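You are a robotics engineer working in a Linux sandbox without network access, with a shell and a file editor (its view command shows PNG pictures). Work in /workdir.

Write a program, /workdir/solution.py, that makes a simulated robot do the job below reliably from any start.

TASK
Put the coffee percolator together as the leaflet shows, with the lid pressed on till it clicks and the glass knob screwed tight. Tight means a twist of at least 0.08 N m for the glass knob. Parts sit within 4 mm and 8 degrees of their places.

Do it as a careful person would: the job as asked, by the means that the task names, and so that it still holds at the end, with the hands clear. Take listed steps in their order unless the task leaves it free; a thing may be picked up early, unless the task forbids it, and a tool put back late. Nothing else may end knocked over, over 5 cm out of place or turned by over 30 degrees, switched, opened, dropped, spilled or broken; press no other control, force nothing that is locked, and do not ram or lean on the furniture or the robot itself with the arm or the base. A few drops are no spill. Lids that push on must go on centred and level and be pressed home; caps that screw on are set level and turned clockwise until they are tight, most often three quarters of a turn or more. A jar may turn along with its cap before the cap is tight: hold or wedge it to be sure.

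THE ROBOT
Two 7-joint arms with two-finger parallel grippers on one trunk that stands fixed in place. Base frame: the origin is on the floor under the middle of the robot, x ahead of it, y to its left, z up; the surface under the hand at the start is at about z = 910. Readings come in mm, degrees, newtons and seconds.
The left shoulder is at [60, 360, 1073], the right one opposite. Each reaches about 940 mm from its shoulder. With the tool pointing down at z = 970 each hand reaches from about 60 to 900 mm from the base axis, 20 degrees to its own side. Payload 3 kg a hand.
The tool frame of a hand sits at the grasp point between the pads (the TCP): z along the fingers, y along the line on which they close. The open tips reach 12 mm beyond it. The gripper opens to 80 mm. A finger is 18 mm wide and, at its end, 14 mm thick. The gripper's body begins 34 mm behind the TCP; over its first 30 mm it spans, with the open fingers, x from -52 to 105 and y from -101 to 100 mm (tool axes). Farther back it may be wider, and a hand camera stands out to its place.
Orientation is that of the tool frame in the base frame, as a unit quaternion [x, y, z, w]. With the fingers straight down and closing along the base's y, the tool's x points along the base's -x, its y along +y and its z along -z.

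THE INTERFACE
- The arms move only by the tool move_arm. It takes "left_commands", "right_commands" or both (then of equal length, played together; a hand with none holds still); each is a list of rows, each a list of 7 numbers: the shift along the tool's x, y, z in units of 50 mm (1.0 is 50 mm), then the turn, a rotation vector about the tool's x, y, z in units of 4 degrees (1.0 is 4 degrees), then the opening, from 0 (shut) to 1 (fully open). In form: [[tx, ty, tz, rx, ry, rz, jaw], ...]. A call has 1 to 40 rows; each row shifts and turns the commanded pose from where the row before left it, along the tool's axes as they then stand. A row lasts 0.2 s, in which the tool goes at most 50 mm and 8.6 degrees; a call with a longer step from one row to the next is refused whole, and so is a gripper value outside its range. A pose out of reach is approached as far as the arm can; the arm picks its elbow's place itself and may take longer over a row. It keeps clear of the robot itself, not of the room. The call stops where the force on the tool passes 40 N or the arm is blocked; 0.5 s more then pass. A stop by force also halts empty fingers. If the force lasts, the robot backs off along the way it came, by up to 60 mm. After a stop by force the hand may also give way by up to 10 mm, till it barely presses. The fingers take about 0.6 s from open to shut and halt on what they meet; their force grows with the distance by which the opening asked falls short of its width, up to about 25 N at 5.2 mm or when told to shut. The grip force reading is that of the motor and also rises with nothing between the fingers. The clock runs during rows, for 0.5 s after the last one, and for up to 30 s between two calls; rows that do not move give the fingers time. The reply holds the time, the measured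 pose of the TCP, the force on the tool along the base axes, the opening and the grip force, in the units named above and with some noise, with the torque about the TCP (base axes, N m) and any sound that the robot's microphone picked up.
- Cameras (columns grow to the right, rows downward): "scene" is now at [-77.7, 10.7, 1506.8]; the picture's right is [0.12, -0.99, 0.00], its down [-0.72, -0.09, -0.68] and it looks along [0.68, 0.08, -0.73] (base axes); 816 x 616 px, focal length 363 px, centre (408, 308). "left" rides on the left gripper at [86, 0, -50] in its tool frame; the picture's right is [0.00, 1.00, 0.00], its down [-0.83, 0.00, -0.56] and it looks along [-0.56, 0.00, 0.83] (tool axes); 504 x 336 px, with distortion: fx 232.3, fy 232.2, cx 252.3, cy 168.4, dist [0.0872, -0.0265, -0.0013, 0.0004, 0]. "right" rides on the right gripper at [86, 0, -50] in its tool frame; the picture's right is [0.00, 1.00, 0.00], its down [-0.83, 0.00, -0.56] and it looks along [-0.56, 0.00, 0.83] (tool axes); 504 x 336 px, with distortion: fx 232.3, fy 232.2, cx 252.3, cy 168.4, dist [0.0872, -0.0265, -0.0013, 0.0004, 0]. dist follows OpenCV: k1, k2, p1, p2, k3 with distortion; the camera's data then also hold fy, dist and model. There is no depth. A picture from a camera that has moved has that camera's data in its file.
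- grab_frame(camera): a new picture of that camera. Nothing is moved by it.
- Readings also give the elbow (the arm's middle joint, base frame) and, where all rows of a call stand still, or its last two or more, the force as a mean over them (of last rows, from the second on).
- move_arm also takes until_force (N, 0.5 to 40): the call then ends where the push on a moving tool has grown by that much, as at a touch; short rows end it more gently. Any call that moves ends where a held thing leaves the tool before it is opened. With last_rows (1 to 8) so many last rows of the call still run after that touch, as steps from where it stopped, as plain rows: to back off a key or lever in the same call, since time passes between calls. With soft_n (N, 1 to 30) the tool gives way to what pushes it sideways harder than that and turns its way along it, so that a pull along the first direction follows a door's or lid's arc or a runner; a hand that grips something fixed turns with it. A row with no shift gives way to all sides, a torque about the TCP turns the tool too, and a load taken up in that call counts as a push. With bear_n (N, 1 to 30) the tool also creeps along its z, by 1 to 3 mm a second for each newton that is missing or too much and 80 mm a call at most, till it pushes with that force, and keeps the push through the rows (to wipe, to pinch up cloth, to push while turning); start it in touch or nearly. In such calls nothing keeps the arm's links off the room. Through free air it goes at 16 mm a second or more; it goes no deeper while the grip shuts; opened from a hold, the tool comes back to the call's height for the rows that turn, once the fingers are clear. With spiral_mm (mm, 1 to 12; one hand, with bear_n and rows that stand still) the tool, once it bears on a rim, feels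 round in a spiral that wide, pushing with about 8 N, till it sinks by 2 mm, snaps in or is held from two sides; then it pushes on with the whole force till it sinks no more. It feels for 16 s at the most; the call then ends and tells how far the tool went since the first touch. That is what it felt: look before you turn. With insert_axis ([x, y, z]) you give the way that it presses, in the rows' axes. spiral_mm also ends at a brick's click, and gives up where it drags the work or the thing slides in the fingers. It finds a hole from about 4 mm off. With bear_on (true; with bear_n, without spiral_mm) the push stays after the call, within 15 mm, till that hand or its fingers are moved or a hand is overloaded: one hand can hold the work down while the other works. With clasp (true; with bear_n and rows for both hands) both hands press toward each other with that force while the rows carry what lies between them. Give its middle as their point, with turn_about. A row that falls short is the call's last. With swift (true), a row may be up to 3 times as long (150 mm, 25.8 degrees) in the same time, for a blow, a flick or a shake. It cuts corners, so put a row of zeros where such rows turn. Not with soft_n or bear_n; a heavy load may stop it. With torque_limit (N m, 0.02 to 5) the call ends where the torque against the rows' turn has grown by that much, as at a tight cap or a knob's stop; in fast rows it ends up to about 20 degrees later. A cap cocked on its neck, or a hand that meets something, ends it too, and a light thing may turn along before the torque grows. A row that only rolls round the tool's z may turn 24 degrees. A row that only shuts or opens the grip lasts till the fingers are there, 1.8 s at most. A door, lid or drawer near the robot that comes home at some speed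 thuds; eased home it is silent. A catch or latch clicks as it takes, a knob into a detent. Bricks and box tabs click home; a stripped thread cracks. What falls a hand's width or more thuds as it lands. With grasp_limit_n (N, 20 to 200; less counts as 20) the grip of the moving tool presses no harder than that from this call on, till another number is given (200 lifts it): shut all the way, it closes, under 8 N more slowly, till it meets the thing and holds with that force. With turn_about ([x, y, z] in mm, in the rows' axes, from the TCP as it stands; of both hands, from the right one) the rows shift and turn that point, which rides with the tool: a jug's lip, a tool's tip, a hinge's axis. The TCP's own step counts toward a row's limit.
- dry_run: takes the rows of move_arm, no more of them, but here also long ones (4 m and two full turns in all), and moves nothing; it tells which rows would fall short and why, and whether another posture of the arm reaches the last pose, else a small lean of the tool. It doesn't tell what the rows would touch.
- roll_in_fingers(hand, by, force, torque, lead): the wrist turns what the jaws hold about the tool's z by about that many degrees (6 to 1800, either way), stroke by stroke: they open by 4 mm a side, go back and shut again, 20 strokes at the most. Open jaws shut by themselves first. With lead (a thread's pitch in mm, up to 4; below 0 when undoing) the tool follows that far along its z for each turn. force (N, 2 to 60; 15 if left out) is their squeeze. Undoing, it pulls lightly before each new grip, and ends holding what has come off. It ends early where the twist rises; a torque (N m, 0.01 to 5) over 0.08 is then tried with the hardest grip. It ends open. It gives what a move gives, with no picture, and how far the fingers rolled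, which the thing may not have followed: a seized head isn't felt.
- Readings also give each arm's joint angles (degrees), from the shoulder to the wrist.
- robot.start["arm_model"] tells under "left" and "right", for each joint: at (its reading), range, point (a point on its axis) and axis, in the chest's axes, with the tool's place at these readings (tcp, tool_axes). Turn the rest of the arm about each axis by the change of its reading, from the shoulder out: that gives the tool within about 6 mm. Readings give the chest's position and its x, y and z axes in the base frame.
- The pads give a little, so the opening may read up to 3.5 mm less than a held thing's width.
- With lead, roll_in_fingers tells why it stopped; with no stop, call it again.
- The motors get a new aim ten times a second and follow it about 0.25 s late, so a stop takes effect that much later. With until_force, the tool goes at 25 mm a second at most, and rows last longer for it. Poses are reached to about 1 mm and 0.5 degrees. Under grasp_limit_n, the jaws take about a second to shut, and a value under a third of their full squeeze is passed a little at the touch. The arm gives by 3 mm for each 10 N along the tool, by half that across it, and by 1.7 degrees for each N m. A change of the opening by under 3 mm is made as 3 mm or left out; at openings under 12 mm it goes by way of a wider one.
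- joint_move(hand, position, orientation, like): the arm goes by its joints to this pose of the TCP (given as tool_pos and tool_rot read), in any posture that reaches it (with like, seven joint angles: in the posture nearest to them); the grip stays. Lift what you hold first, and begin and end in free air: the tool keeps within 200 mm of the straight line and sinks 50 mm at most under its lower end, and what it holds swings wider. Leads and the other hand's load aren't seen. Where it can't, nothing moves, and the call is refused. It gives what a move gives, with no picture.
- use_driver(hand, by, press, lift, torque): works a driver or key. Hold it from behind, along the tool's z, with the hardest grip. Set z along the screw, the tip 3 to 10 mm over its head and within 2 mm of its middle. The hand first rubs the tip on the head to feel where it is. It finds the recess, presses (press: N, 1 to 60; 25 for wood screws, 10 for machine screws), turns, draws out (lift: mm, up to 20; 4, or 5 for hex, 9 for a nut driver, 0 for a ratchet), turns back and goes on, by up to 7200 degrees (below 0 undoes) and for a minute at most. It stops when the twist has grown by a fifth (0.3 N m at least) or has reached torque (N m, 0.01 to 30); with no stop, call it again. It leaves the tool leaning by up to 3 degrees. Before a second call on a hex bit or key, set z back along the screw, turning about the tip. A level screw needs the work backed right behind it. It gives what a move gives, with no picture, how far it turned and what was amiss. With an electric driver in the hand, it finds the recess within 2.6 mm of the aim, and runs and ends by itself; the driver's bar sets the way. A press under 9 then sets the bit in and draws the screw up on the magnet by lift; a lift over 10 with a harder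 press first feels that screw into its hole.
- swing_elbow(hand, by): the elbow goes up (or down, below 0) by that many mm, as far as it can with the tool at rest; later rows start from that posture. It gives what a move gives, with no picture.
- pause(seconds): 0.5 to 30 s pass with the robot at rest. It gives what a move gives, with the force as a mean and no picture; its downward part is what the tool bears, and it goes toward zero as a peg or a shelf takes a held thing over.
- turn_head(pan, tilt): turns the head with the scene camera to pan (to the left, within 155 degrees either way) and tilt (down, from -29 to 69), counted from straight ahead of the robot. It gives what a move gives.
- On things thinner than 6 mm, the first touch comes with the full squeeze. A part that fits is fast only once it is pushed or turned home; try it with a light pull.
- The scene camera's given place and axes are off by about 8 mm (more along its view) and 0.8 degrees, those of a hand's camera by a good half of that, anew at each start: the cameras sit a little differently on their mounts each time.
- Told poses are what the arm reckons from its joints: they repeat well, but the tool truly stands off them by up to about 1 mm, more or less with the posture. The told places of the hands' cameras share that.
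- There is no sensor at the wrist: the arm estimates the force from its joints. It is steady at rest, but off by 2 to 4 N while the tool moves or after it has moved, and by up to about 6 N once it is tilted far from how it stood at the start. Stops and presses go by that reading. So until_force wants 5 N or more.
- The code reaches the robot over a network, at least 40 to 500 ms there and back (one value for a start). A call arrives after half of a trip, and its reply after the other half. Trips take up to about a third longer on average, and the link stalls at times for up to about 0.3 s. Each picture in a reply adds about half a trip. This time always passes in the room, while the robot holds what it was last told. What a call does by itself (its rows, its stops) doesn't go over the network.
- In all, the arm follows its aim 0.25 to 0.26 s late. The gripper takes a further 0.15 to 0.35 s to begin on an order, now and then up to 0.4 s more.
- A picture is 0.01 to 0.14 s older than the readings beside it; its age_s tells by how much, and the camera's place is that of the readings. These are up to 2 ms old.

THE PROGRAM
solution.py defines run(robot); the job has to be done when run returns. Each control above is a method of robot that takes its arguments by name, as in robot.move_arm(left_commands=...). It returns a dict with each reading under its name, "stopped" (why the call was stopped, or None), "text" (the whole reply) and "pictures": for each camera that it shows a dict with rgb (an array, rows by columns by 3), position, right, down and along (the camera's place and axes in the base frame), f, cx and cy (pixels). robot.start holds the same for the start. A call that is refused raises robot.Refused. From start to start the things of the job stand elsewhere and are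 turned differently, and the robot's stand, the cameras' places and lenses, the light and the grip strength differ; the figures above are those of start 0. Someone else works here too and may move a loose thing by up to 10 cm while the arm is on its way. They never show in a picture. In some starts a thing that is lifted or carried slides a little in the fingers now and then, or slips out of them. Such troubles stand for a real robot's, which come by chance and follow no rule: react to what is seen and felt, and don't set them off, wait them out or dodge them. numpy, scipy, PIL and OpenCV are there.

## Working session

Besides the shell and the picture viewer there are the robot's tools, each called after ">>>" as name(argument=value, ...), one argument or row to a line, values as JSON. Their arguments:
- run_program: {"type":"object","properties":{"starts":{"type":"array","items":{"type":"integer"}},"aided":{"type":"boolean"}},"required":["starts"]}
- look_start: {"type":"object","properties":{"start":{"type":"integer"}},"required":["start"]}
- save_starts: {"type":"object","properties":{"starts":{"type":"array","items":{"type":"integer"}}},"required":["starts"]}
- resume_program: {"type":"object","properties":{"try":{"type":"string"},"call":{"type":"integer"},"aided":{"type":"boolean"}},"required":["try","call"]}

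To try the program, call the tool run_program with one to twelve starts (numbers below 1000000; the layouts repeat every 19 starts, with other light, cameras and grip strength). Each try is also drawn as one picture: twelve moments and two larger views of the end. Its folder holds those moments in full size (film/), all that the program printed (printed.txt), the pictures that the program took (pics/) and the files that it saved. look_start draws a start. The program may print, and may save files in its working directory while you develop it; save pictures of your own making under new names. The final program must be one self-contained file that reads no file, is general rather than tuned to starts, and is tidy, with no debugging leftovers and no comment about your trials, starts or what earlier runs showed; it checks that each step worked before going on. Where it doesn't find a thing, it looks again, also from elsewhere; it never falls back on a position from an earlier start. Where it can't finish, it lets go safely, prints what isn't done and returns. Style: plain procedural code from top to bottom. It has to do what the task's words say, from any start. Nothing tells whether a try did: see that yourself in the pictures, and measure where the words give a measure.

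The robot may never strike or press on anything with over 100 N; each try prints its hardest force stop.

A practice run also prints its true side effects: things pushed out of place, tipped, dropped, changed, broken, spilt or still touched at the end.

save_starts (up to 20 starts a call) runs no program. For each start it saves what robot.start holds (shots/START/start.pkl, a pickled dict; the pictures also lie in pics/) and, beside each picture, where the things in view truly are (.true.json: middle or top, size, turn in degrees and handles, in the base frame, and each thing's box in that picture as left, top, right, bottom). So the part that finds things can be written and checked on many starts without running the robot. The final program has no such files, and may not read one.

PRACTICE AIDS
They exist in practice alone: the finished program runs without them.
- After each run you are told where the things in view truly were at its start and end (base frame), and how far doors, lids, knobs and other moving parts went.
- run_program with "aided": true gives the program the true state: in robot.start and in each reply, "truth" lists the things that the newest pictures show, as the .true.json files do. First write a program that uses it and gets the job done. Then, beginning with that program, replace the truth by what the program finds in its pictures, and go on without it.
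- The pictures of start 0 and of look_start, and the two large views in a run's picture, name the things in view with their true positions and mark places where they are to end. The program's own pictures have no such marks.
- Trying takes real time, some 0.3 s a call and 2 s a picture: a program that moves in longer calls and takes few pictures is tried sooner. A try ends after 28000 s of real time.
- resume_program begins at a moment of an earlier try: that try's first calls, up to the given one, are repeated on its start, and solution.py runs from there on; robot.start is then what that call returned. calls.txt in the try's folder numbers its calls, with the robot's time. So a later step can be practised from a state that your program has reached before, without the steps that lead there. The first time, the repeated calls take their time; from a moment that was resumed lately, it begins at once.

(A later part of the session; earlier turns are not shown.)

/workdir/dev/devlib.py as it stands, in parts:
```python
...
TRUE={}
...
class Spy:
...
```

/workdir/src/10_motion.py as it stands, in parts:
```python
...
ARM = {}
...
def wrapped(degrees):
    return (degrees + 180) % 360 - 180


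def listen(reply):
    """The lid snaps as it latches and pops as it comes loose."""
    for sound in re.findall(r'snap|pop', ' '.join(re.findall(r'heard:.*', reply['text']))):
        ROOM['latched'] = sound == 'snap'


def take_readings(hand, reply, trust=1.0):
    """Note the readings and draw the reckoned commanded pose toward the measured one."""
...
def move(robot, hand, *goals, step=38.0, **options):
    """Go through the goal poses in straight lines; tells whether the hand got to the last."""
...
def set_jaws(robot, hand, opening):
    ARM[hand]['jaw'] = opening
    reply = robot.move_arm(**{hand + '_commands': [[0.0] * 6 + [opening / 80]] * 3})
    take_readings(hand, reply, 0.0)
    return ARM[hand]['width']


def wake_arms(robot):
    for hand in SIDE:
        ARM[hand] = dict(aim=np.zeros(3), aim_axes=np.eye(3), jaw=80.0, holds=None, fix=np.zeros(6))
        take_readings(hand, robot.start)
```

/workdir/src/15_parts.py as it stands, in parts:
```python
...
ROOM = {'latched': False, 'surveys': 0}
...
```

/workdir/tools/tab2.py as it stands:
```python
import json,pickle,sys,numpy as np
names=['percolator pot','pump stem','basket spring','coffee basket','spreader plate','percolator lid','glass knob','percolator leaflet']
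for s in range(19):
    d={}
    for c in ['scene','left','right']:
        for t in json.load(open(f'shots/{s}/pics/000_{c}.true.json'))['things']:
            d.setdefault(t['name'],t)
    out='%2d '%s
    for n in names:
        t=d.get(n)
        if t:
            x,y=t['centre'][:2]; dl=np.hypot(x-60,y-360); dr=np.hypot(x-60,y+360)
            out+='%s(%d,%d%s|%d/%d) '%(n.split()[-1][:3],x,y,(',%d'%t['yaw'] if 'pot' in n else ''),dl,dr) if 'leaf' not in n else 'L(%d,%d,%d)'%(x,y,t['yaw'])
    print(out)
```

```bash
cd /workdir && cat src/60_fit.py; cat dev/devlib.py; cat tools/sum.sh
```

```text
# ---------------------------------------------------------------- putting the parts in

def pot_yaw(hand, foot):
    """The turn of the hand with the most room and reach over the pot."""
    poses = np.array([carrying_pose(hand, foot, pose[3]) for pose in round_poses(hand, foot, [0])])
    turn = np.abs(poses[:, 3] - bearing(SHOULDER[hand], foot) + 150 * SIDE[hand])
    cost = crowding(hand_points(hand, poses, 40), columns(skip=PARTS)) + 0.05 * turn
    return poses[np.argmin(cost + 10 * np.maximum(stretch(hand, raised(poses, 14)) - REACH, 0)), 3]


def line_up(view, name):
    """The point of the counter under the axis that the part goes onto, or None if that does not show."""
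    before = PLACE['pot']
    if not spot(view, 'pot') or np.linalg.norm(PLACE['pot'] - before) > 10:
        return None
    return stem_tip(view) if name in ('spring', 'basket', 'plate') else PLACE['pot']


def lower_in(robot, hand, axis, yaw):
    """Lower the held part along the axis till it touches; tells whether it got deep enough."""
    arm = ARM[hand]
    name = arm['holds']
    part = PARTS[name]
    goal = carrying_pose(hand, axis + part['let_go'] * UP, yaw)
    end = raised(goal, 0.5 if name == 'knob' else -0.5)
    if name != 'knob':
        end = raised(end, max(axis[2] + 141 - hand_points(hand, end, 40)[0, 16:65, 2].min(), 0))
    move(robot, hand, end, step=2.5, until_force=6)
    log('depth', name, round(arm['at'][2] - goal[2], 1))  #DEV
    return name in ('lid', 'knob') or arm['at'][2] - goal[2] < 0.5 * (part['entry'] - part['let_go'])


def put_in(robot, hand):
    """Carry the held part over the pot, line it up and lower it; tells whether it was let go in its place."""
    arm = ARM[hand]
    name = arm['holds']
    part = PARTS[name]
    for attempt in range(5):
        pot = PLACE['pot']
        if not reaches_pot(hand, name, pot, arm['upright'])[0]:
            break
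        yaw = pot_yaw(hand, pot + part['entry'] * UP)
        height, angle = part['view']
        travel(robot, hand, viewing_pose(pot + 135 * UP, yaw, arm['upright'], pot[2] + height + 15 * attempt, angle))
        axis = line_up(look(robot, hand), name)
        if axis is not None and holding(hand):
            move(robot, hand, *[carrying_pose(hand, axis + (part['entry'] + by) * UP, yaw) for by in (22, 8)], step=15.0)
            look(robot, hand)  #DEV
            if holding(hand) and lower_in(robot, hand, axis, yaw):
                look(robot, hand)  #DEV
                let_go(robot, hand, part['opening'], 45)
                return True
            move(robot, hand, carrying_pose(hand, axis + (part['entry'] + 22) * UP, yaw), step=10.0)
        if not holding(hand):
            return False
    set_aside(robot, hand)
    search(robot, hand, 'pot')
    return False


def sits_right(view, name):
    """Whether the picture shows the part seated in the pot."""
    if not spot(view, 'pot'):
        return False
    if name in ('stem', 'spring'):
        return stem_tip(view) is not None
    foot, fit = refine(view, name, PLACE['pot'] + PARTS[name]['seat'] * UP)
    log('sits', name, round(fit, 2), (foot - PLACE['pot']).round(1))  #DEV
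    return fit > {'basket': 0.3, 'plate': 0.3, 'lid': 0.2, 'knob': 0.1}[name]


def check_seated(robot, hand, name):
    """Look at the pot, from other sides if need be; tells whether the part is in its place."""
    PARTS_IN.append(name)
    at = PLACE.pop(name)
    poses = [(ARM[hand]['yaw'], ARM[hand]['tilt'])]
    poses += [(bearing(SHOULDER[hand], PLACE['pot']) + turn * SIDE[hand], 0) for turn in (-90, 0)]
    for yaw, tilt in poses:
        travel(robot, hand, viewing_pose(PLACE['pot'] + 135 * UP, yaw, tilt, PLACE['pot'][2] + 235, 22))
        if sits_right(look(robot, hand), name):
            return True
    PLACE[PARTS_IN.pop()] = at
    return False


def fit_part(robot, name):
    for _ in range(12):
        if np.linalg.norm(PLACE['pot'] - ROOM['handle_seen_at']) > 10:
            find_handle(robot)
        to = better_pot_place(ORDER[ORDER.index(name):]) if name != 'knob' else None
        if to is not None:
            move_pot(robot, to)
            continue
        taken = pick(robot, name)
        if taken is None:
            continue
        hand, direct = taken
        if not direct:
            set_aside(robot, hand)
        elif put_in(robot, hand):
            if check_seated(robot, hand, name):
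                return
            raise Unfinished(f'the {name} does not sit right in the pot')
        if ARM[hand]['holds']:
            log('LOST', name)  #DEV
            look(robot, hand)  #DEV
            let_go(robot, hand, 60)
            search(robot, hand, name)
    raise Unfinished(f'the {name} would not go into its place')


# ---------------------------------------------------------------- pressing the lid home and screwing the knob tight

def upright_over_pot(robot, hand):
    """Bring the open hand upright over the lid; gives the pose for gripping the knob on it."""
    set_jaws(robot, hand, 46)
    for _ in range(4):
        pot = PLACE['pot']
        pose = np.r_[pot + 176 * UP, bearing(SHOULDER[hand], pot) - 90 * SIDE[hand], 0]
        pose = come_over(robot, hand, 'pot', pose, (55,))
        if pose is not None:
            return pose
    raise Unfinished('the hand does not get over the lid')


def press_home(robot, hand, pose):
    """Press on the lid with a finger on each side of its neck, harder and harder, till it clicks."""
    set_jaws(robot, hand, 44)
    move(robot, hand, pose, step=10.0)
    move(robot, hand, raised(pose, -28), step=2.0, until_force=6)
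    for force in (12, 22, 32):
        if not ROOM['latched']:
            take_readings(hand, robot.move_arm(**{hand + '_commands': [[0.0] * 6 + [44 / 80]] * 8}, bear_n=force))
    move(robot, hand, raised(pose, 5), step=8.0)
    log('latched', ROOM['latched'])  #DEV


def close_lid(robot):
    for _ in range(3):
        hand = nearer_hand(PLACE['pot'])
        park(robot, other(hand))
        pose = upright_over_pot(robot, hand)
        press_home(robot, hand, pose)
        move(robot, hand, raised(pose, 50))
        if ROOM['latched']:
            return
    raise Unfinished('the lid did not click home')


def wedge_pose(hand):
    """Shut fingertips beside the pot's wall, where the handle or the spout will soon run against them."""
    pot = PLACE['pot']
    best = np.inf, None
    for aside in range(-10, 75, 5):
        angle = bearing(pot, SHOULDER[hand]) - aside * SIDE[hand]
        pose = np.r_[pot + 74 * heading(angle) + 85 * UP, wrapped(angle + 180), 50]
        spin = (ROOM['handle'] - angle) % 180
        cost = crowding(hand_points(hand, [pose, drawn_back(pose, 110)], 0), columns(skip=PARTS)).max()
        cost += 0.1 * spin + 0.1 * abs(aside - 25) + 1000 * (not 28 < spin < 150 or stretch(hand, pose) > REACH)
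        if cost < best[0]:
            best = cost, pose
    return best[1]


def drawn_back(pose, by):
    return pose - np.r_[by * tool_axes(*pose[3:])[:, 2], 0, 0]


def turn_knob(robot, hand, pose):
    """Turn the knob till the twist has twice risen to the mark with the lid latched; tells whether it did."""
    firm = free = 0
    for _ in range(12):
        if not ROOM['latched']:
            press_home(robot, hand, pose)
            move(robot, hand, raised(pose, -1), step=5.0, until_force=8)
        reply = robot.roll_in_fingers(hand=hand, by=360, torque=0.14, lead=3)
        take_readings(hand, reply)
        look(robot, hand)  #DEV
        ARM[hand]['jaw'] = ARM[hand]['width']
        risen = 'rose' in reply['text']
        firm, free = firm + risen, free + (not risen and ROOM['latched'])
        if firm == 2 or free == 3:
            break
    return firm == 2


def screw_knob(robot):
    """One hand turns the knob while the other stands in the way of the pot, which would turn along."""
    for _ in range(3):
        find_handle(robot)
        hand = nearer_hand(PLACE['pot'])
        helper = other(hand)
        park(robot, hand)
        set_jaws(robot, helper, 0)
        travel(robot, helper, drawn_back(wedge_pose(helper), 110))
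        pose = upright_over_pot(robot, hand)
        tight = False
        if np.linalg.norm(PLACE['pot'] - ROOM['handle_seen_at']) < 10 and close_in(robot, hand, raised(pose, 2)):
            wedge = wedge_pose(helper)
            move(robot, helper, drawn_back(wedge, 110), drawn_back(wedge, 30))
            move(robot, helper, wedge, step=5.0, until_force=8)
            tight = turn_knob(robot, hand, pose)
            move(robot, helper, drawn_back(wedge, 110))
        let_go(robot, hand, 54, 70)
        park(robot, helper)
        if not ROOM['latched']:
            close_lid(robot)
        if tight:
            return
    raise Unfinished('the knob is not tight')


def run(robot):
    wake_arms(robot)
    try:
        views = survey(robot)
        ROOM['z'] = calibrate(views, ROOM['box'])[0]
        log('cal', ROOM['edge'], ROOM['z'], ARM['left']['fix'].round(2), ARM['right']['fix'].round(2))  #DEV
        pickle.dump((ROOM['z'], ARM['left']['fix'], ARM['right']['fix'], ROOM['edge']), open('cal.pk', 'wb'))  #DEV
        find_parts(views)
        for name in ORDER:
            fit_part(robot, name)
            if name == 'lid':
                close_lid(robot)
        screw_knob(robot)
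    except Unfinished as trouble:
        print('Not done:', trouble)
    for hand in SIDE:
        park(robot, hand)

import pickle,sys
NAMES={'percolator pot':'pot','pump stem':'stem','basket spring':'spring','coffee basket':'basket','spreader plate':'plate','percolator lid':'lid','glass knob':'knob','percolator leaflet':'leaflet'}
TRUE={}
DEV={'n':0,'log':open('log.txt','w')}
np.set_printoptions(precision=1,suppress=True)
def log(*a):
    print(*a,file=DEV['log'],flush=True)
def off(name,p):
    if p is None or name not in TRUE: return ''
    if name=='pot' and 'lid' in PARTS_IN: name='lid'
    t=TRUE[name]; e=p[:2]-t[:2]+(2.25*heading(t[4])[:2] if name=='pot' else 0)
    return 'err %.1f %.1f%s'%(*e,' BIG' if np.hypot(*e)>2.2 else '')
def upd(r,name=''):
    for x in r.get('truth') or []:
        if x['name'] in NAMES:
            k=NAMES[x['name']]; v=x['centre']+[x['tilt'],x['yaw']]
            if TRUE.get(k)!=v: log('   truth',name,k,v,x['foot_top_z'])
            TRUE[k]=v
class Spy:
    def __init__(s,robot):
        s.robot=robot; s.start=robot.start; s.Refused=robot.Refused; s.k=0; upd(robot.start)
    def __getattr__(s,name):
        def call(**kw):
            r=getattr(s.robot,name)(**kw); s.k+=1
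            extra=[l for l in r['text'].split('\n') if not l.startswith(('time_s','left_','right_','chest','head','left joints','right joints'))]
            if name=='grab_frame':
                cam=kw['camera']; pic=dict(r['pictures'][cam]); pic['png']=cv2.imencode('.png',pic.pop('rgb'))[1]
                f=sys._getframe(2); what=(f.f_code.co_name+' '+str(f.f_locals.get('name',''))).strip()
                tag='%03d_%s'%(s.k,cam[0]); log(s.k,'shot',tag,what,[l for l in extra if 'heard' in l] or ''); upd(r,tag)
                arm={k:v for k,v in ARM.get(cam,{}).items()}
                pickle.dump(dict(pic=pic,truth=r.get('truth'),TRUE=dict(TRUE),tag=what,hand=cam,arm=arm,PLACE=dict(PLACE),IN=list(PARTS_IN)),open(tag+'.pkl','wb'))
            else:
                h=kw.get('hand') or ('left' if 'left_commands' in kw else 'right')
                if h+'_tool_pos' in r:
                    R=Rotation.from_quat(r[h+'_tool_rot']).as_matrix()
                    log(s.k,name[:4],h[0],r[h+'_tool_pos'],'y%.0f t%.1f r%.1f'%(bearing((0,0),R[:,1])-90,np.degrees(np.arcsin(-R[2,0])),np.degrees(np.arcsin(R[2,1]))),'F',r[h+'_contact_force'],'Tz',r[h+'_wrist_torque'][2],'w',r[h+'_grip_width'],'t',r['time_s'],{k:v for k,v in kw.items() if 'commands' not in k} or '',extra or '')
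                else: log(s.k,name,extra)
            return r
        return call
_run=run
def run(robot):
    _run(Spy(robot))
    log('END', ROOM['latched'], {k: v for k, v in TRUE.items() if k != 'leaflet'})
for d in "$@"; do echo "== $d"; grep -h "^depth\|^latched\|LOST\| roll \|reach\|thud\|^grasp\|^END\|left the\|slip\|BIG\|None\|blocked\|leant\|^found\|^sits\|^tip\|other arm\|pop" /workdir/runs/$d/log.txt | grep -v "^room.*None" | sed 's/F \[.*\] Tz//; s/{.hand.*lead.: 3}//; s/np.float64//g; s/\.0\b//g' | cut -c1-${W:-170}; done
```

```bash
cd /workdir && ls runs | tr '\n' ' '; echo; grep -h " roll " runs/01[2-9]*/log.txt runs/020*/log.txt | sed 's/F \[.*\] Tz//; s/np.float64//g; s/\.0\b//g' | cut -c1-330 | tail -45
```

```text
002_start0 003_start0 004_start0 005_start0 006_start0 007_start0 008_start0 009_start0 010_start0 011_start12 011_start15 011_start4 012_start3 012_start8 013_start1 013_start14 013_start15 013_start16 013_start2 013_start8 014_start14 014_start15 014_start16 014_start20 014_start23 014_start25 015_start20 016_start20 017_start20 018_start20 020_start100 021_start100 
176 roll r [634.6, -0.9, 1083.3] y-58 t0.2 r-0.1  0.16 w 51.2 t 360.8 {'hand': 'right', 'by': 360, 'torque': 0.14, 'lead': 3} ['fingers rolled: 360', 'strokes: 3']
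178 roll r [635.1, -2.8, 1082.9] y30 t-0 r-0.1  0.05 w 51.2 t 386.1 {'hand': 'right', 'by': 360, 'torque': 0.14, 'lead': 3} ['fingers rolled: 64', 'strokes: 3', 'stopped: the twist at the wrist rose to the torque asked for']
204 roll l [738.3, 42.4, 1113.6] y-115 t-0 r0  0.27 w 0 t 390.5 {'hand': 'left', 'by': 360, 'torque': 0.14, 'lead': 3} ['fingers rolled: 0', 'strokes: 0', 'stopped: the jaws are shut, and hold nothing']
206 roll l [738.3, 42.4, 1113.7] y-115 t-0 r0  0.28 w 0 t 392.9 {'hand': 'left', 'by': 360, 'torque': 0.14, 'lead': 3} ['fingers rolled: 0', 'strokes: 0', 'stopped: the jaws are shut, and hold nothing']
208 roll l [738.3, 42.4, 1113.7] y-115 t-0 r0  0.27 w 0 t 395.4 {'hand': 'left', 'by': 360, 'torque': 0.14, 'lead': 3} ['fingers rolled: 0', 'strokes: 0', 'stopped: the jaws are shut, and hold nothing']
210 roll l [738.3, 42.4, 1113.7] y-115 t-0 r0  0.27 w 0 t 397.9 {'hand': 'left', 'by': 360, 'torque': 0.14, 'lead': 3} ['fingers rolled: 0', 'strokes: 0', 'stopped: the jaws are shut, and hold nothing']
176 roll l [647.2, 43, 1086.2] y-119 t0.3 r0.1  -0.02 w 51.2 t 346.1 {'hand': 'left', 'by': 360, 'torque': 0.14, 'lead': 3} ['fingers rolled: 360', 'strokes: 4']
178 roll l [648, 44, 1085.7] y-119 t0.2 r-0.3  -0.04 w 51.2 t 375.4 {'hand': 'left', 'by': 360, 'torque': 0.14, 'lead': 3} ['fingers rolled: 360', 'strokes: 4']
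180 roll l [647.4, 44.4, 1085.5] y-119 t0.3 r-0.7  -0.07 w 51.2 t 404.9 {'hand': 'left', 'by': 360, 'torque': 0.14, 'lead': 3} ['fingers rolled: 360', 'strokes: 4']
182 roll l [647.1, 44.7, 1086] y-119 t0.3 r-0.6  0.06 w 51.2 t 435.1 {'hand': 'left', 'by': 360, 'torque': 0.14, 'lead': 3} ['fingers rolled: 360', 'strokes: 4']
202 roll r [756.2, -91.9, 1110.1] y-249 t-0.1 r-0.1  0.11 w 0 t 377.5 {'hand': 'right', 'by': 360, 'torque': 0.14, 'lead': 3} ['fingers rolled: 0', 'strokes: 0', 'stopped: the jaws are shut, and hold nothing']
190 roll l [765.3, 179, 1083.7] y-104 t-0.6 r0.2  0.03 w 51.1 t 420.6 {'hand': 'left', 'by': 360, 'torque': 0.14, 'lead': 3} ['fingers rolled: 360', 'strokes: 4']
192 roll l [764.9, 179, 1083.5] y-119 t-0.7 r-0  0.06 w 51 t 435.5 {'hand': 'left', 'by': 360, 'torque': 0.14, 'lead': 3} ['fingers rolled: 1', 'strokes: 2', 'stopped: the twist at the wrist rose to the torque asked for']
188 roll l [674.6, 40.7, 1083.9] y-117 t0.2 r-0.5  0.31 w 51.1 t 391.3 {'hand': 'left', 'by': 360, 'torque': 0.14, 'lead': 3} ['fingers rolled: 360', 'strokes: 4']
190 roll l [675.3, 41.5, 1083.9] y-221 t0.4 r0  0.05 w 32.9 t 405.9 {'hand': 'left', 'by': 360, 'torque': 0.14, 'lead': 3} ['heard: pop', 'fingers rolled: 82', 'strokes: 3', 'stopped: it has come off its thread and is still held']
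216 roll r [771.8, -158.4, 1083.9] y-74 t0.1 r-0.1  -0.08 w 51 t 436.4 {'hand': 'right', 'by': 360, 'torque': 0.14, 'lead': 3} ['fingers rolled: 360', 'strokes: 3']
218 roll r [770.7, -158.3, 1083.9] y14 t0 r0.1  0 w 51.3 t 461.9 {'hand': 'right', 'by': 360, 'torque': 0.14, 'lead': 3} ['fingers rolled: 71', 'strokes: 3', 'stopped: the twist at the wrist rose to the torque asked for']
221 roll l [691.8, 289.1, 1083.2] y-97 t0.2 r0  -0.1 w 51.2 t 465.7 {'hand': 'left', 'by': 360, 'torque': 0.14, 'lead': 3} ['fingers rolled: 360', 'strokes: 4']
223 roll l [691.9, 289.7, 1082.9] y-93 t0.3 r0  -0.01 w 51.2 t 482.1 {'hand': 'left', 'by': 360, 'torque': 0.14, 'lead': 3} ['fingers rolled: 48', 'strokes: 2', 'stopped: the twist at the wrist rose to the torque asked for']
178 roll l [646.3, 44.3, 1084.7] y-119 t0 r0.5  -0.02 w 51.1 t 379.6 {'hand': 'left', 'by': 360, 'torque': 0.14, 'lead': 3} ['fingers rolled: 360', 'strokes: 4']
180 roll l [645.6, 44.3, 1084.2] y-199 t-0.2 r0.3  -0.08 w 33.1 t 394.4 {'hand': 'left', 'by': 360, 'torque': 0.14, 'lead': 3} ['heard: pop', 'fingers rolled: 63', 'strokes: 3', 'stopped: it has come off its thread and is still held']
188 roll l [645.5, 44.4, 1084.5] y-199 t-0.2 r0.1  -0.02 w 51.1 t 433.8 {'hand': 'left', 'by': 360, 'torque': 0.14, 'lead': 3} ['fingers rolled: 360', 'strokes: 3']
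196 roll l [644, 45.8, 1085.3] y-199 t-0.3 r-0.2  0 w 51.1 t 473.5 {'hand': 'left', 'by': 360, 'torque': 0.14, 'lead': 3} ['fingers rolled: 360', 'strokes: 3']
204 roll l [643.7, 45.9, 1086.2] y-200 t-0 r0  0.03 w 51 t 513.1 {'hand': 'left', 'by': 360, 'torque': 0.14, 'lead': 3} ['fingers rolled: 360', 'strokes: 3']
212 roll l [644.8, 46.1, 1085.8] y-200 t-0.1 r-0.1  -0.04 w 51 t 552.1 {'hand': 'left', 'by': 360, 'torque': 0.14, 'lead': 3} ['fingers rolled: 360', 'strokes: 3']
189 roll l [736.9, 125.2, 1083.2] y-110 t-0.1 r-0.5  0.02 w 51.1 t 404.9 {'hand': 'left', 'by': 360, 'torque': 0.14, 'lead': 3} ['fingers rolled: 360', 'strokes: 4']
191 roll l [736.5, 123.8, 1082.5] y-115 t0 r-0.4  -0.08 w 51.4 t 421.6 {'hand': 'left', 'by': 360, 'torque': 0.14, 'lead': 3} ['fingers rolled: 54', 'strokes: 2', 'stopped: the twist at the wrist rose to the torque asked for']
180 roll r [716.1, -50.3, 1083.3] y-65 t-0.4 r-0.2  -0.11 w 51.1 t 353.6 {'hand': 'right', 'by': 360, 'torque': 0.14, 'lead': 3} ['fingers rolled: 360', 'strokes: 3']
182 roll r [716.2, -50.4, 1082.5] y28 t-0.3 r-0.2  0.06 w 51.1 t 377.1 {'hand': 'right', 'by': 360, 'torque': 0.14, 'lead': 3} ['fingers rolled: 71', 'strokes: 3', 'stopped: the twist at the wrist rose to the torque asked for']
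5 roll l [647.7, 44.5, 1083.6] y-123 t-0.4 r-0.3  -0.12 w 50.9 t 417.1 {'hand': 'left', 'by': 120, 'torque': 0.14, 'lead': 3} ['fingers rolled: 1', 'strokes: 2', 'stopped: the twist at the wrist rose to the 
9 roll l [646.4, 43.1, 1084.5] y-123 t-0.1 r-0.2  -0.07 w 50.8 t 433 {'hand': 'left', 'by': 120, 'torque': 0.14, 'lead': 3} ['fingers rolled: 2', 'strokes: 2', 'stopped: the twist at the wrist rose to the 
13 roll l [646.9, 42.7, 1084.2] y-123 t-0.2 r-0.1  -0.09 w 50.8 t 448.9 {'hand': 'left', 'by': 120, 'torque': 0.14} ['fingers rolled: 2', 'strokes: 2', 'stopped: the twist at the wrist rose to the torque as
17 roll l [647.6, 42.7, 1084.3] y-128 t-0.3 r-0.3  -0.01 w 50.8 t 465 {'hand': 'left', 'by': 120, 'torque': 0.14} ['fingers rolled: 2', 'strokes: 2', 'stopped: the twist at the wrist rose to the torque ask
21 roll l [646.5, 43.1, 1084.4] y-136 t-0.1 r-0.2  0.02 w 33.1 t 472.6 {'hand': 'left', 'by': 120, 'torque': 0.1, 'lead': 3} ['heard: pop', 'fingers rolled: 17', 'strokes: 1', 'stopped: it has come off its t
27 roll l [646.2, 42.8, 1083.9] y-119 t-0.2 r0.1  -0.14 w 32.9 t 491.3 {'hand': 'left', 'by': 120, 'torque': 0.1} ['heard: pop', 'fingers rolled: 0', 'strokes: 2', 'stopped: it has come off its thread and is
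33 roll l [646.9, 42.4, 1083.5] y-119 t-0.1 r0.1  -0.08 w 32.9 t 509.2 {'hand': 'left', 'by': 120, 'torque': 0.08, 'lead': 3} ['heard: pop', 'fingers rolled: 0', 'strokes: 2', 'stopped: it has come off its t
39 roll l [647.5, 43.4, 1083.6] y-120 t-0.1 r0.1  -0.09 w 50.9 t 529.2 {'hand': 'left', 'by': 120, 'torque': 0.08} ['fingers rolled: 1', 'strokes: 2', 'stopped: the twist at the wrist rose to the torque ask
178 roll l [613.9, 116.9, 1084.5] y-113 t0.4 r0.2  -0.08 w 51.1 t 392.2 {'hand': 'left', 'by': 360, 'torque': 0.14, 'lead': 3} ['fingers rolled: 360', 'strokes: 4']
180 roll l [614.4, 117.1, 1084.3] y-123 t0.3 r0.3  0.02 w 51.1 t 405.6 {'hand': 'left', 'by': 360, 'torque': 0.14, 'lead': 3} ['fingers rolled: 2', 'strokes: 2', 'stopped: the twist at the wrist rose to the torque asked for']
182 roll l [614.5, 117.2, 1084.2] y57 t-0.4 r-0.5  -0.01 w 33.1 t 428 {'hand': 'left', 'by': 360, 'torque': 0.14, 'lead': 3} ['heard: pop', 'fingers rolled: 0', 'strokes: 3', 'stopped: it has come off its thread and is still held']
189 roll l [616, 118.8, 1084.9] y-118 t0.1 r0.1  0 w 50.7 t 453.7 {'hand': 'left', 'by': 360, 'torque': 0.14, 'lead': 3} ['fingers rolled: 2', 'strokes: 2', 'stopped: the twist at the wrist rose to the torque asked for']
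```

```bash
cd /workdir && cat dev/x2.py; tail -32 runs/020_start100/log.txt | cut -c1-300; ls runs/020_start100 | head -50; python tools/tab2.py 2>&1 | head -30
```

```text
def run(robot):
    robot=Spy(robot); wake_arms(robot); h='left'; ARM[h]['jaw']=50; ARM['right']['jaw']=0; ROOM['latched']=True
    def rows(r,**kw):
        rep=robot.move_arm(left_commands=r,**kw); take_readings(h,rep); return rep
    def ready():
        set_jaws(robot,h,44); listen(robot.grab_frame(camera=h))
        p=np.r_[TRUE['lid'][:2],1086,-113,0]
        if not ROOM['latched']: press_home(robot,h,p)
        move(robot,h,raised(p,-1))
    def roll(**kw):
        r=robot.roll_in_fingers(hand=h,**kw); take_readings(h,r); return '/'.join(re.findall(r'(?:rolled|strokes): (\d+)',r['text']))
    def twist(**kw):
        set_jaws(robot,h,0); r=rows([[0,0,0,0,0,0.25,0]]*12+[[0]*7]*3,**kw); return '%.1f'%np.hypot(*r['right_contact_force'][:2])
    conds={'roll120':lambda:roll(by=120,torque=0.14,lead=3),'roll20':lambda:roll(by=20,torque=0.14),'soft':lambda:roll(by=120,torque=0.14,force=6),
      'grip':lambda:'%.0f'%set_jaws(robot,h,0),'bear5':lambda:twist(bear_n=5),'plain':lambda:twist()}
    res={k:[] for k in conds}
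    for rep in range(7):
        for k,f in conds.items():
            ready(); a=TRUE['lid'][4]-TRUE['pot'][4]; was=ROOM['latched']; out=f(); listen(robot.grab_frame(camera=h))
            res[k].append('%s%s(%s,%d)'%('' if was else '?','ok' if ROOM['latched'] else 'POP',out,wrapped(TRUE['lid'][4]-TRUE['pot'][4]-a)))
    for k in res: print(k,' '.join(res[k]))
   truth 179_l lid [614.0, 117.0, 1055.0, 0, -13.0] [1039.0, 1070.0]
   truth 179_l knob [614.0, 117.0, 1078.0, 0, -96.0] [1063.0, 1094.0]
180 roll l [614.4, 117.1, 1084.3] y-123 t0.3 r0.3 F [-0.1, -1.0, -1.2] Tz 0.02 w 51.1 t 405.6 {'hand': 'left', 'by': 360, 'torque': 0.14, 'lead': 3} ['fingers rolled: 2.0', 'strokes: 2', 'stopped: the twist at the wrist rose to the torque asked for']
181 shot 181_l turn_knob 
   truth 181_l spring [617.0, 117.0, 972.0, 0, 66.0] [964.0, 980.0]
   truth 181_l basket [616.0, 117.0, 1002.0, 0, 171.0] [980.0, 1025.0]
   truth 181_l plate [616.0, 117.0, 1033.0, 0, -173.0] [1025.0, 1041.0]
   truth 181_l lid [615.0, 117.0, 1055.0, 0, -14.0] [1039.0, 1071.0]
   truth 181_l knob [615.0, 117.0, 1078.0, 0, -106.0] [1063.0, 1094.0]
182 roll l [614.5, 117.2, 1084.2] y57 t-0.4 r-0.5 F [-0.4, -1.7, -0.2] Tz -0.01 w 33.1 t 428.0 {'hand': 'left', 'by': 360, 'torque': 0.14, 'lead': 3} ['heard: pop', 'fingers rolled: 0.0', 'strokes: 3', 'stopped: it has come off its thread and is still held']
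183 shot 183_l turn_knob 
   truth 183_l pot [615.0, 115.0, 977.0, 0, -100.0] [910.0, 1045.0]
   truth 183_l stem [616.0, 117.0, 980.0, 0, -37.0] [914.0, 1046.0]
184 move l [614.5, 117.2, 1084.2] y57 t-0.4 r-0.5 F [-0.6, -1.6, -0.2] Tz 0.0 w 44.1 t 429.5  
185 move l [614.5, 117.1, 1086.9] y-114 t0.1 r0.1 F [0.4, -1.0, 0.5] Tz 0.07 w 44.1 t 435.7  
186 move l [614.3, 116.5, 1069.7] y-113 t0.1 r-0.1 F [0.7, -1.3, 1.4] Tz -0.04 w 44.1 t 438.7 {'until_force': 6} ['heard: snap', "stopped in row 12 (left hand): the force on the tool changed by as much as was asked; the commanded pose now lies on the row's line, as far along as the tool got"]
187 move l [615.4, 118.6, 1091.0] y-114 t0.1 r0.1 F [-0.3, -0.4, 0.4] Tz -0.02 w 44.1 t 440.1  
latched True
188 move l [615.3, 118.4, 1084.7] y-114 t0.1 r0.1 F [0.0, -0.6, 0.2] Tz 0.01 w 44.1 t 441.3 {'until_force': 8} 
189 roll l [616.0, 118.8, 1084.9] y-118 t0.1 r0.1 F [0.1, -0.6, 0.0] Tz 0.0 w 50.7 t 453.7 {'hand': 'left', 'by': 360, 'torque': 0.14, 'lead': 3} ['fingers rolled: 2.0', 'strokes: 2', 'stopped: the twist at the wrist rose to the torque asked for']
190 shot 190_l turn_knob 
   truth 190_l pot [615.0, 114.0, 977.0, 0, -97.0] [910.0, 1045.0]
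   truth 190_l stem [617.0, 116.0, 980.0, 0, -34.0] [914.0, 1046.0]
   truth 190_l spring [617.0, 116.0, 972.0, 0, 68.0] [964.0, 980.0]
   truth 190_l basket [616.0, 116.0, 1002.0, 0, 173.0] [980.0, 1025.0]
   truth 190_l plate [616.0, 117.0, 1033.0, 0, -171.0] [1025.0, 1041.0]
191 move r [537.3, -20.1, 1065.2] y61 t50.0 r-0.0 F [-0.4, 1.1, 0.3] Tz -0.1 w 0.0 t 455.2  
192 move l [616.0, 119.0, 1085.0] y-118 t0.1 r0.1 F [0.4, 0.0, -1.5] Tz -0.05 w 53.8 t 456.4  
193 move l [615.4, 118.8, 1154.7] y-118 t0.1 r0.1 F [0.9, -1.3, 0.2] Tz -0.04 w 53.8 t 458.0  
194 move r [339.9, -469.7, 1260.9] y0 t-0.1 r-0.3 F [-0.2, 1.2, 0.0] Tz -0.2 w 0.0 t 462.4  
195 move l [338.7, 469.8, 1259.0] y0 t-0.0 r-0.2 F [0.3, -0.5, -0.2] Tz -0.05 w 53.8 t 467.4  
END True {'pot': [615.0, 114.0, 977.0, 0, -97.0], 'stem': [617.0, 116.0, 980.0, 0, -34.0], 'spring': [617.0, 116.0, 972.0, 0, 68.0], 'basket': [616.0, 116.0, 1002.0, 0, 173.0], 'plate': [616.0, 117.0, 1033.0, 0, -171.0], 'lid': [615.0, 117.0, 1055.0, 0, -14.0], 'knob': [615.0, 117.0, 1078.0, 0, -106
005_l.pkl
007_l.pkl
009_l.pkl
011_l.pkl
013_l.pkl
015_l.pkl
017_l.pkl
021_r.pkl
023_r.pkl
025_r.pkl
027_r.pkl
029_r.pkl
031_r.pkl
033_r.pkl
037_l.pkl
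039_l.pkl
045_l.pkl
047_l.pkl
050_l.pkl
054_l.pkl
057_l.pkl
059_l.pkl
065_l.pkl
067_l.pkl
069_l.pkl
073_l.pkl
076_l.pkl
078_l.pkl
084_l.pkl
086_l.pkl
088_l.pkl
092_l.pkl
096_r.pkl
098_r.pkl
104_r.pkl
106_r.pkl
108_r.pkl
112_r.pkl
115_r.pkl
117_r.pkl
123_r.pkl
125_r.pkl
127_r.pkl
131_r.pkl
135_l.pkl
143_l.pkl
145_l.pkl
151_l.pkl
153_l.pkl
155_l.pkl
 0 pot(608,112,-87|601/723) ste(489,153|476/668) spr(600,417|543/946) bas(558,308|500/833) pla(465,24|526/558) lid(631,-68|713/641) kno(526,-175|709/501) L(580,684,-87)
 1 pot(650,43,-17|669/714) ste(721,225|674/882) spr(612,194|576/782) bas(589,293|533/840) pla(693,-185|835/656) lid(620,-354|907/560) kno(573,-150|723/554) 
 2 pot(765,178,-90|728/886) ste(800,462|746/1106) spr(687,301|629/911) bas(685,407|626/989) pla(709,-5|744/739) lid(744,-164|861/711) kno(812,7|830/836) 
 3 pot(634,-4,-102|679/675) ste(544,162|522/711) spr(498,75|522/617) bas(566,296|510/828) pla(489,-53|595/527) lid(615,-227|807/570) kno(486,-338|817/426) 
 4 pot(785,83,-90|776/849) ste(821,246|769/972) spr(782,344|722/1008) bas(677,318|618/916) pla(658,45|675/722) lid(775,-253|941/722) kno(731,-133|832/708) L(740,648,-91)
 5 pot(615,116,-90|606/731) ste(496,243|451/744) spr(614,-44|685/637) bas(668,319|609/911) pla(502,-37|594/547) lid(610,-171|764/581) kno(499,131|495/658) 
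 6 pot(716,-52,-93|774/724) ste(762,120|741/850) spr(661,286|605/882) bas(643,199|604/807) pla(591,-104|705/589) lid(730,-334|964/670) kno(768,-235|924/718) L(659,607,-90)
 7 pot(633,160,145|606/773) ste(711,424|654/1019) spr(667,11|700/711) bas(563,464|513/965) pla(565,-5|623/617) lid(688,-161|815/658) kno(554,-175|728/527) 
 8 pot(754,47,6|761/804) ste(658,221|613/833) spr(732,154|702/846) bas(778,229|729/928) pla(779,-101|854/764) lid(767,-266|944/713) kno(658,-243|849/609) L(736,534,-92)
 9 pot(671,87,-77|669/757) ste(592,244|544/804) spr(537,-74|644/556) bas(523,91|535/646) pla(624,-90|721/625) lid(659,-211|827/617) kno(565,-290|823/509) 
10 pot(621,132,177|605/746) ste(570,409|512/922) spr(730,-49|784/738) bas(640,280|585/863) pla(563,13|611/626) lid(601,-249|814/552) kno(640,0|682/682) 
11 pot(613,135,-178|597/742) ste(647,434|591/987) spr(688,236|640/865) bas(590,317|531/859) pla(591,11|635/647) lid(635,-126|752/620) kno(539,-224|755/497) 
12 pot(774,118,-90|753/859) ste(763,329|703/984) spr(788,251|736/950) bas(689,438|633/1016) pla(645,169|615/788) lid(783,-64|838/781) kno(702,-188|844/664) 
13 pot(637,219,-84|593/817) ste(661,385|601/957) spr(531,295|475/806) bas(544,430|489/926) pla(573,2|625/627) lid(552,-124|690/545) kno(517,81|535/635) 
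14 pot(792,-80,-95|854/783) ste(677,337|617/930) spr(700,7|730/737) bas(665,195|627/821) pla(668,-118|773/654) lid(755,-303|960/697) kno(692,104|681/784) 
15 pot(757,144,-92|729/860) ste(785,308|726/985) spr(899,77|885/945) bas(803,442|747/1093) pla(753,-46|803/760) lid(724,-256|905/672) kno(632,47|652/702) 
16 pot(715,-41,-171|768/728) ste(676,95|670/765) spr(834,70|826/885) bas(728,225|681/887) pla(708,-201|857/667) lid(736,-380|1002/676) kno(738,-286|936/682) 
17 pot(737,111,-87|721/824) ste(616,130|601/741) spr(650,2|690/692) bas(693,313|634/923) pla(757,-98|834/744) lid(708,-248|888/657) kno(582,-271|818/529) 
18 pot(620,110,-102|613/731) ste(483,127|482/645) spr(510,244|464/753) bas(634,310|576/882) pla(515,-68|624/540) lid(511,-183|705/484) kno(630,-326|891/571) 
```

```bash
cd /workdir && grep -v "truth" runs/020_start100/log.txt | sed -n '/^160 /,/^181 /p' | cut -c1-200; grep "truth.*\(knob\|lid\| pot\)" runs/020_start100/log.txt | tail -14; cat runs/020_start100/printed.txt | head; ls runs/020_start100 | grep -v pkl; sed -n '170,180p' runs/020_start100/calls.txt | cut -c1-200; cat build_exp.sh
```

```text
160 move l [590.4, 114.5, 1145.1] y-174 t0.2 r-0.2 F [1.3, -0.9, 0.0] Tz -0.01 w 79.6 t 321.3  
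161 move l [655.0, 107.7, 1219.5] y-193 t0.1 r0.0 F [-0.1, -0.8, 0.5] Tz -0.05 w 79.6 t 323.5  
162 shot 162_l find_handle 
163 move l [586.8, 87.8, 1219.9] y47 t-0.0 r0.3 F [0.8, -2.1, 0.2] Tz -0.05 w 79.6 t 332.2  
164 shot 164_l find_handle 
165 move l [603.1, 156.5, 1219.4] y-73 t0.2 r-0.1 F [0.2, -0.9, -0.4] Tz 0.07 w 79.6 t 337.3  
166 shot 166_l find_handle 
handle 270
167 move l [338.7, 469.4, 1259.4] y0 t0.2 r-0.3 F [-0.4, -1.0, -0.3] Tz -0.04 w 79.6 t 340.8  
168 move r [341.3, -470.2, 1262.2] y0 t-0.1 r-0.2 F [-0.6, 1.3, -0.5] Tz -0.08 w 0.0 t 342.4  
169 move r [536.8, -20.3, 1066.4] y61 t49.9 r-0.1 F [-0.3, 2.0, 2.0] Tz -0.15 w 0.0 t 347.2  
170 move l [338.4, 469.0, 1259.2] y-0 t0.2 r-0.2 F [-0.5, -1.5, -0.2] Tz -0.01 w 45.6 t 348.8  
171 move l [615.9, 117.7, 1141.6] y-113 t-0.4 r0.1 F [0.8, -0.5, 0.2] Tz 0.08 w 45.6 t 354.2  
172 shot 172_l come_over pot 
spot pot 0.26 [614.9 117.9 910.3] err -0.1 -0.1
173 move l [614.7, 117.8, 1118.6] y-113 t0.1 r-0.1 F [1.3, -0.5, -0.7] Tz -0.03 w 45.6 t 355.4  
174 move l [614.6, 117.8, 1088.0] y-113 t0.1 r0.1 F [0.3, -0.4, 0.6] Tz 0.01 w 45.6 t 357.6 {'until_force': 8} 
175 move l [614.7, 117.8, 1088.1] y-113 t0.1 r0.1 F [0.8, -0.8, 0.1] Tz 0.01 w 32.8 t 359.2  
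176 move r [566.9, 33.3, 1014.0] y61 t49.8 r-0.0 F [0.1, 1.8, 1.1] Tz -0.13 w 0.0 t 360.8  
177 move r [578.7, 53.4, 995.8] y61 t49.8 r-0.0 F [-1.3, 2.2, 1.2] Tz -0.17 w 0.0 t 362.8 {'until_force': 8} 
178 roll l [613.9, 116.9, 1084.5] y-113 t0.4 r0.2 F [-0.2, -1.2, 0.4] Tz -0.08 w 51.1 t 392.2 {'hand': 'left', 'by': 360, 'torque': 0.14, 'lead': 3} ['fingers rolled: 360.0', 'strokes: 4']
179 shot 179_l turn_knob 
180 roll l [614.4, 117.1, 1084.3] y-123 t0.3 r0.3 F [-0.1, -1.0, -1.2] Tz 0.02 w 51.1 t 405.6 {'hand': 'left', 'by': 360, 'torque': 0.14, 'lead': 3} ['fingers rolled: 2.0', 'strokes: 2', 'stopped: the
181 shot 181_l turn_knob 
   truth 125_r lid [615.0, 117.0, 1063.0, 0, -4.0] [1047.0, 1079.0]
   truth 127_r lid [615.0, 118.0, 1055.0, 0, -4.0] [1039.0, 1071.0]
   truth 151_l knob [590.0, 115.0, 1144.0, 0, -96.0] [1129.0, 1160.0]
   truth 153_l knob [615.0, 117.0, 1094.0, 0, -96.0] [1078.0, 1109.0]
   truth 155_l pot [615.0, 116.0, 978.0, 0, -90.0] [910.0, 1046.0]
   truth 155_l knob [615.0, 118.0, 1082.0, 0, -96.0] [1067.0, 1098.0]
   truth 159_l pot [615.0, 116.0, 977.0, 0, -90.0] [910.0, 1045.0]
   truth 179_l pot [614.0, 115.0, 977.0, 0, -99.0] [910.0, 1045.0]
   truth 179_l lid [614.0, 117.0, 1055.0, 0, -13.0] [1039.0, 1070.0]
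   truth 179_l knob [614.0, 117.0, 1078.0, 0, -96.0] [1063.0, 1094.0]
   truth 181_l lid [615.0, 117.0, 1055.0, 0, -14.0] [1039.0, 1071.0]
   truth 181_l knob [615.0, 117.0, 1078.0, 0, -106.0] [1063.0, 1094.0]
   truth 183_l pot [615.0, 115.0, 977.0, 0, -100.0] [910.0, 1045.0]
   truth 190_l pot [615.0, 114.0, 977.0, 0, -97.0] [910.0, 1045.0]
cal.pk
calls.txt
film
film.png
log.txt
pics
printed.txt
solution.py
170 348.8 s move_arm
171 354.2 s move_arm
172 354.2 s grab_frame
173 355.4 s move_arm
174 357.6 s move_arm
175 359.2 s move_arm
176 360.8 s move_arm
177 362.8 s move_arm
178 392.2 s roll_in_fingers
179 392.3 s grab_frame
180 405.6 s roll_in_fingers
cd /workdir; cat src/[0-9]*.py dev/devlib.py dev/$1 > solution.py
```

```bash
cd /workdir && cat > dev/x3.py <<'EOF'
def run(robot):
    robot=Spy(robot); wake_arms(robot); h='left'; ARM[h]['jaw']=0; ARM['right']['jaw']=0; ROOM['latched']=True
    def rows(r,**kw):
        rep=robot.move_arm(left_commands=r,**kw); take_readings(h,rep); return rep
    def state():
        listen(robot.grab_frame(camera=h)); return 'k-l %d l-p %d p %d z %.0f %s'%(wrapped(TRUE['knob'][4]-TRUE['lid'][4]),wrapped(TRUE['lid'][4]-TRUE['pot'][4]),TRUE['pot'][4],TRUE['knob'][2],'' if ROOM['latched'] else 'POP')
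    def stroke(by,rate,bear,lim):
        y0=-113+by/2
        set_jaws(robot,h,44)
        move(robot,h,np.r_[TRUE['lid'][:2],1087,y0,0])
        set_jaws(robot,h,0)
        r0=rows([[0]*7]*4,bear_n=bear)
        kw={'torque_limit':lim} if lim else {}
        r=rows([[0,0,0,0,0,np.sign(by)*rate/4,0]]*int(abs(by)/rate),bear_n=bear,**kw)
        print('by',by,'rate',rate,'bear',bear,'turned %.0f'%(y0-ARM[h]['yaw']),'z',ARM[h]['at'][2],'dT %.2f'%(r['left_wrist_torque'][2]-r0['left_wrist_torque'][2]),'Fz',r['left_contact_force'][2],(r['stopped'] or '')[:60],state())
        return r['stopped']
    print(state())
    for k in range(5):
        if stroke(144,6,10,0.14): break
    stroke(60,3,10,0.14)
    for bear in (10,10,16,16,5):
        stroke(-60,6,bear,0)
        stroke(100,4,bear,0.14)
    set_jaws(robot,h,54)
EOF
sh build_exp.sh x3.py
```

```text
(no output)
```

>>> resume_program(
  try="020_start100",
  call=175,
  aided=true,
)

```text
start 100: the program ran to its end; ended at 478 s after 74 calls; force stops 0; side effects: none; picture: runs/022_start100/film.png
truly, at the start (base frame, mm): percolator pot middle [615.0, 116.0, 977.0], turned -90.0 degrees; pump stem middle [496.0, 243.0, 976.0], turned 87.0 degrees; basket spring middle [614.0, -44.0, 918.0], turned -161.0 degrees; coffee basket middle [668.0, 319.0, 933.0], turned 8.0 degrees; spreader plate middle [502.0, -37.0, 918.0], turned 84.0 degrees; percolator lid middle [610.0, -171.0, 925.0], turned -112.0 degrees; glass knob middle [499.0, 131.0, 925.0], turned 29.0 degrees; thursday lid of the morning pill organizer middle [745.0, 234.0, 936.0], turned to -0.0 degrees (shut 0.0, open 110.0); wednesday lid of the morning pill organizer middle [745.0, 270.0, 936.0], turned to -0.0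 degrees (shut 0.0, open 110.0); friday lid of the morning pill organizer middle [745.0, 198.0, 936.0], turned to -0.0 degrees (shut 0.0, open 110.0); tuesday lid of the morning pill organizer middle [745.0, 306.0, 936.0], turned to -0.0 degrees (shut 0.0, open 110.0); saturday lid of the morning pill organizer middle [745.0, 162.0, 936.0], turned to -0.0 degrees (shut 0.0, open 110.0); monday lid of the morning pill organizer middle [745.0, 342.0, 936.0], turned to -0.0 degrees (shut 0.0, open 110.0); probe thermometer middle [740.0, -75.0, 920.0], turned -90.0 degrees; thermometer button middle [740.0, 14.0, 933.0], slid to -0.0 (shut 0.0, open 4.0); morning pill organizer middle [750.0, 270.0, 922.0], turned -90.0 degrees
truly, at the end (base frame, mm): percolator pot middle [618.0, 117.0, 977.0], turned -90.0 degrees; percolator lid middle [617.0, 119.0, 1055.0], turned -4.0 degrees; glass knob middle [617.0, 119.0, 1082.0], turned -104.0 degrees; saturday lid of the morning pill organizer middle [745.0, 162.0, 936.0], turned to -0.0 degrees (shut 0.0, open 110.0); friday lid of the morning pill organizer middle [745.0, 198.0, 936.0], turned to -0.0 degrees (shut 0.0, open 110.0); thermometer button middle [740.0, 14.0, 933.0], slid to -0.0 (shut 0.0, open 4.0); thursday lid of the morning pill organizer middle [745.0, 234.0, 936.0], turned to -0.0 degrees (shut 0.0, open 110.0); wednesday lid of the morning pill organizer middle [745.0, 270.0, 936.0], turned to -0.0 degrees (shut 0.0, open 110.0); probe thermometer middle [740.0, -75.0, 920.0], turned -90.0 degrees; morning pill organizer middle [750.0, 270.0, 922.0], turned -90.0 degrees; tuesday lid of the morning pill organizer middle [745.0, 306.0, 936.0], turned to -0.0 degrees (shut 0.0, open 110.0); pink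 tablet middle [820.0, 200.0, 913.0], turned -50.0 degrees; monday lid of the morning pill organizer middle [745.0, 342.0, 936.0], turned to -0.0 degrees (shut 0.0, open 110.0); milk pitcher middle [916.0, 98.0, 980.0], turned -140.0 degrees; sunday lid of the morning pill organizer middle [745.0, 378.0, 936.0], turned to -0.0 degrees (shut 0.0, open 110.0); orange half middle [765.0, -250.0, 928.0], turned -90.0 degrees
truly, parts that move: thursday lid of the morning pill organizer turns from 0 (shut) to 110 (open) degrees: -0 at the start, -0 to -0 on the way, -0 at the end; wednesday lid of the morning pill organizer turns from 0 (shut) to 110 (open) degrees: -0 at the start, -0 to -0 on the way, -0 at the end; friday lid of the morning pill organizer turns from 0 (shut) to 110 (open) degrees: -0 at the start, -0 to -0 on the way, -0 at the end; tuesday lid of the morning pill organizer turns from 0 (shut) to 110 (open) degrees: -0 at the start, -0 to -0 on the way, -0 at the end; saturday lid of the morning pill organizer turns from 0 (shut) to 110 (open) degrees: -0 at the start, -0 to -0 on the way, -0 at the end; monday lid of the morning pill organizer turns from 0 (shut) to 110 (open) degrees: -0 at the start, -0 to -0 on the way, -0 at the end; thermometer button slides from 0 (shut) to 4 (open) mm: -0 at the start, -0 to -0 on the way, -0 at the end; sunday lid of the morning pill organizer turns from 0 (shut) to 110 (open) degrees: -0 at the start, -0 to -0 on the way, -0 at the end
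k-l -92 l-p 86 p -90 z 1082 
by 144 rate 6 bear 10 turned 15 z 1086.7 dT 0.00 Fz -0.6 stopped in row 3 (left hand): the torque grew by the amount  k-l -107 l-p 86 p -90 z 1082 
by 60 rate 3 bear 10 turned 60 z 1086.7 dT -0.02 Fz 10.9  k-l -168 l-p 86 p -90 z 1081 
by -60 rate 6 bear 10 turned -60 z 1082.3 dT -0.01 Fz 10.4  k-l -109 l-p 86 p -89 z 1082 
by 100 rate 4 bear 10 turned 100 z 1080.0 dT 0.00 Fz 9.2  k-l 152 l-p 87 p -91 z 1081 
by -60 rate 6 bear 10 turned -60 z 1081.1 dT 0.01 Fz 9.5  k-l -149 l-p 86 p -90 z 1082 
by 100 rate 4 bear 10 turned 6 z 1080.7 dT 0.08 Fz 1.0 stopped in row 3 (left hand): the torque grew by the amount  k-l -156 l-p 86 p -90 z 1081 
by -60 rate 6 bear 16 turned -60 z 1087.3 dT -0.08 Fz 15.6  k-l -96 l-p 86 p -90 z 1082 
by 100 rate 4 bear 16 turned 25 z 1076.9 dT -0.09 Fz 0.4 stopped in row 8 (left hand): the torque grew by the amount  k-l -120 l-p 85 p -89 z 1082 
by -60 rate 6 bear 16 turned -60 z 1087.2 dT -0.06 Fz 16.8  k-l -61 l-p 85 p -89 z 1082 
by 100 rate 4 bear 16 turned 90 z 1076.2 dT -0.12 Fz 0.5 stopped in row 24 (left hand): the torque grew by the amount k-l -152 l-p 85 p -88 z 1081 
by -60 rate 6 bear 5 turned -60 z 1087.3 dT 0.11 Fz 4.1  k-l -93 l-p 86 p -88 z 1082 
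by 100 rate 4 bear 5 turned 8 z 1083.5 dT 0.05 Fz -0.2 stopped in row 4 (left hand): the torque grew by the amount  k-l -100 l-p 86 p -90 z 1082
```

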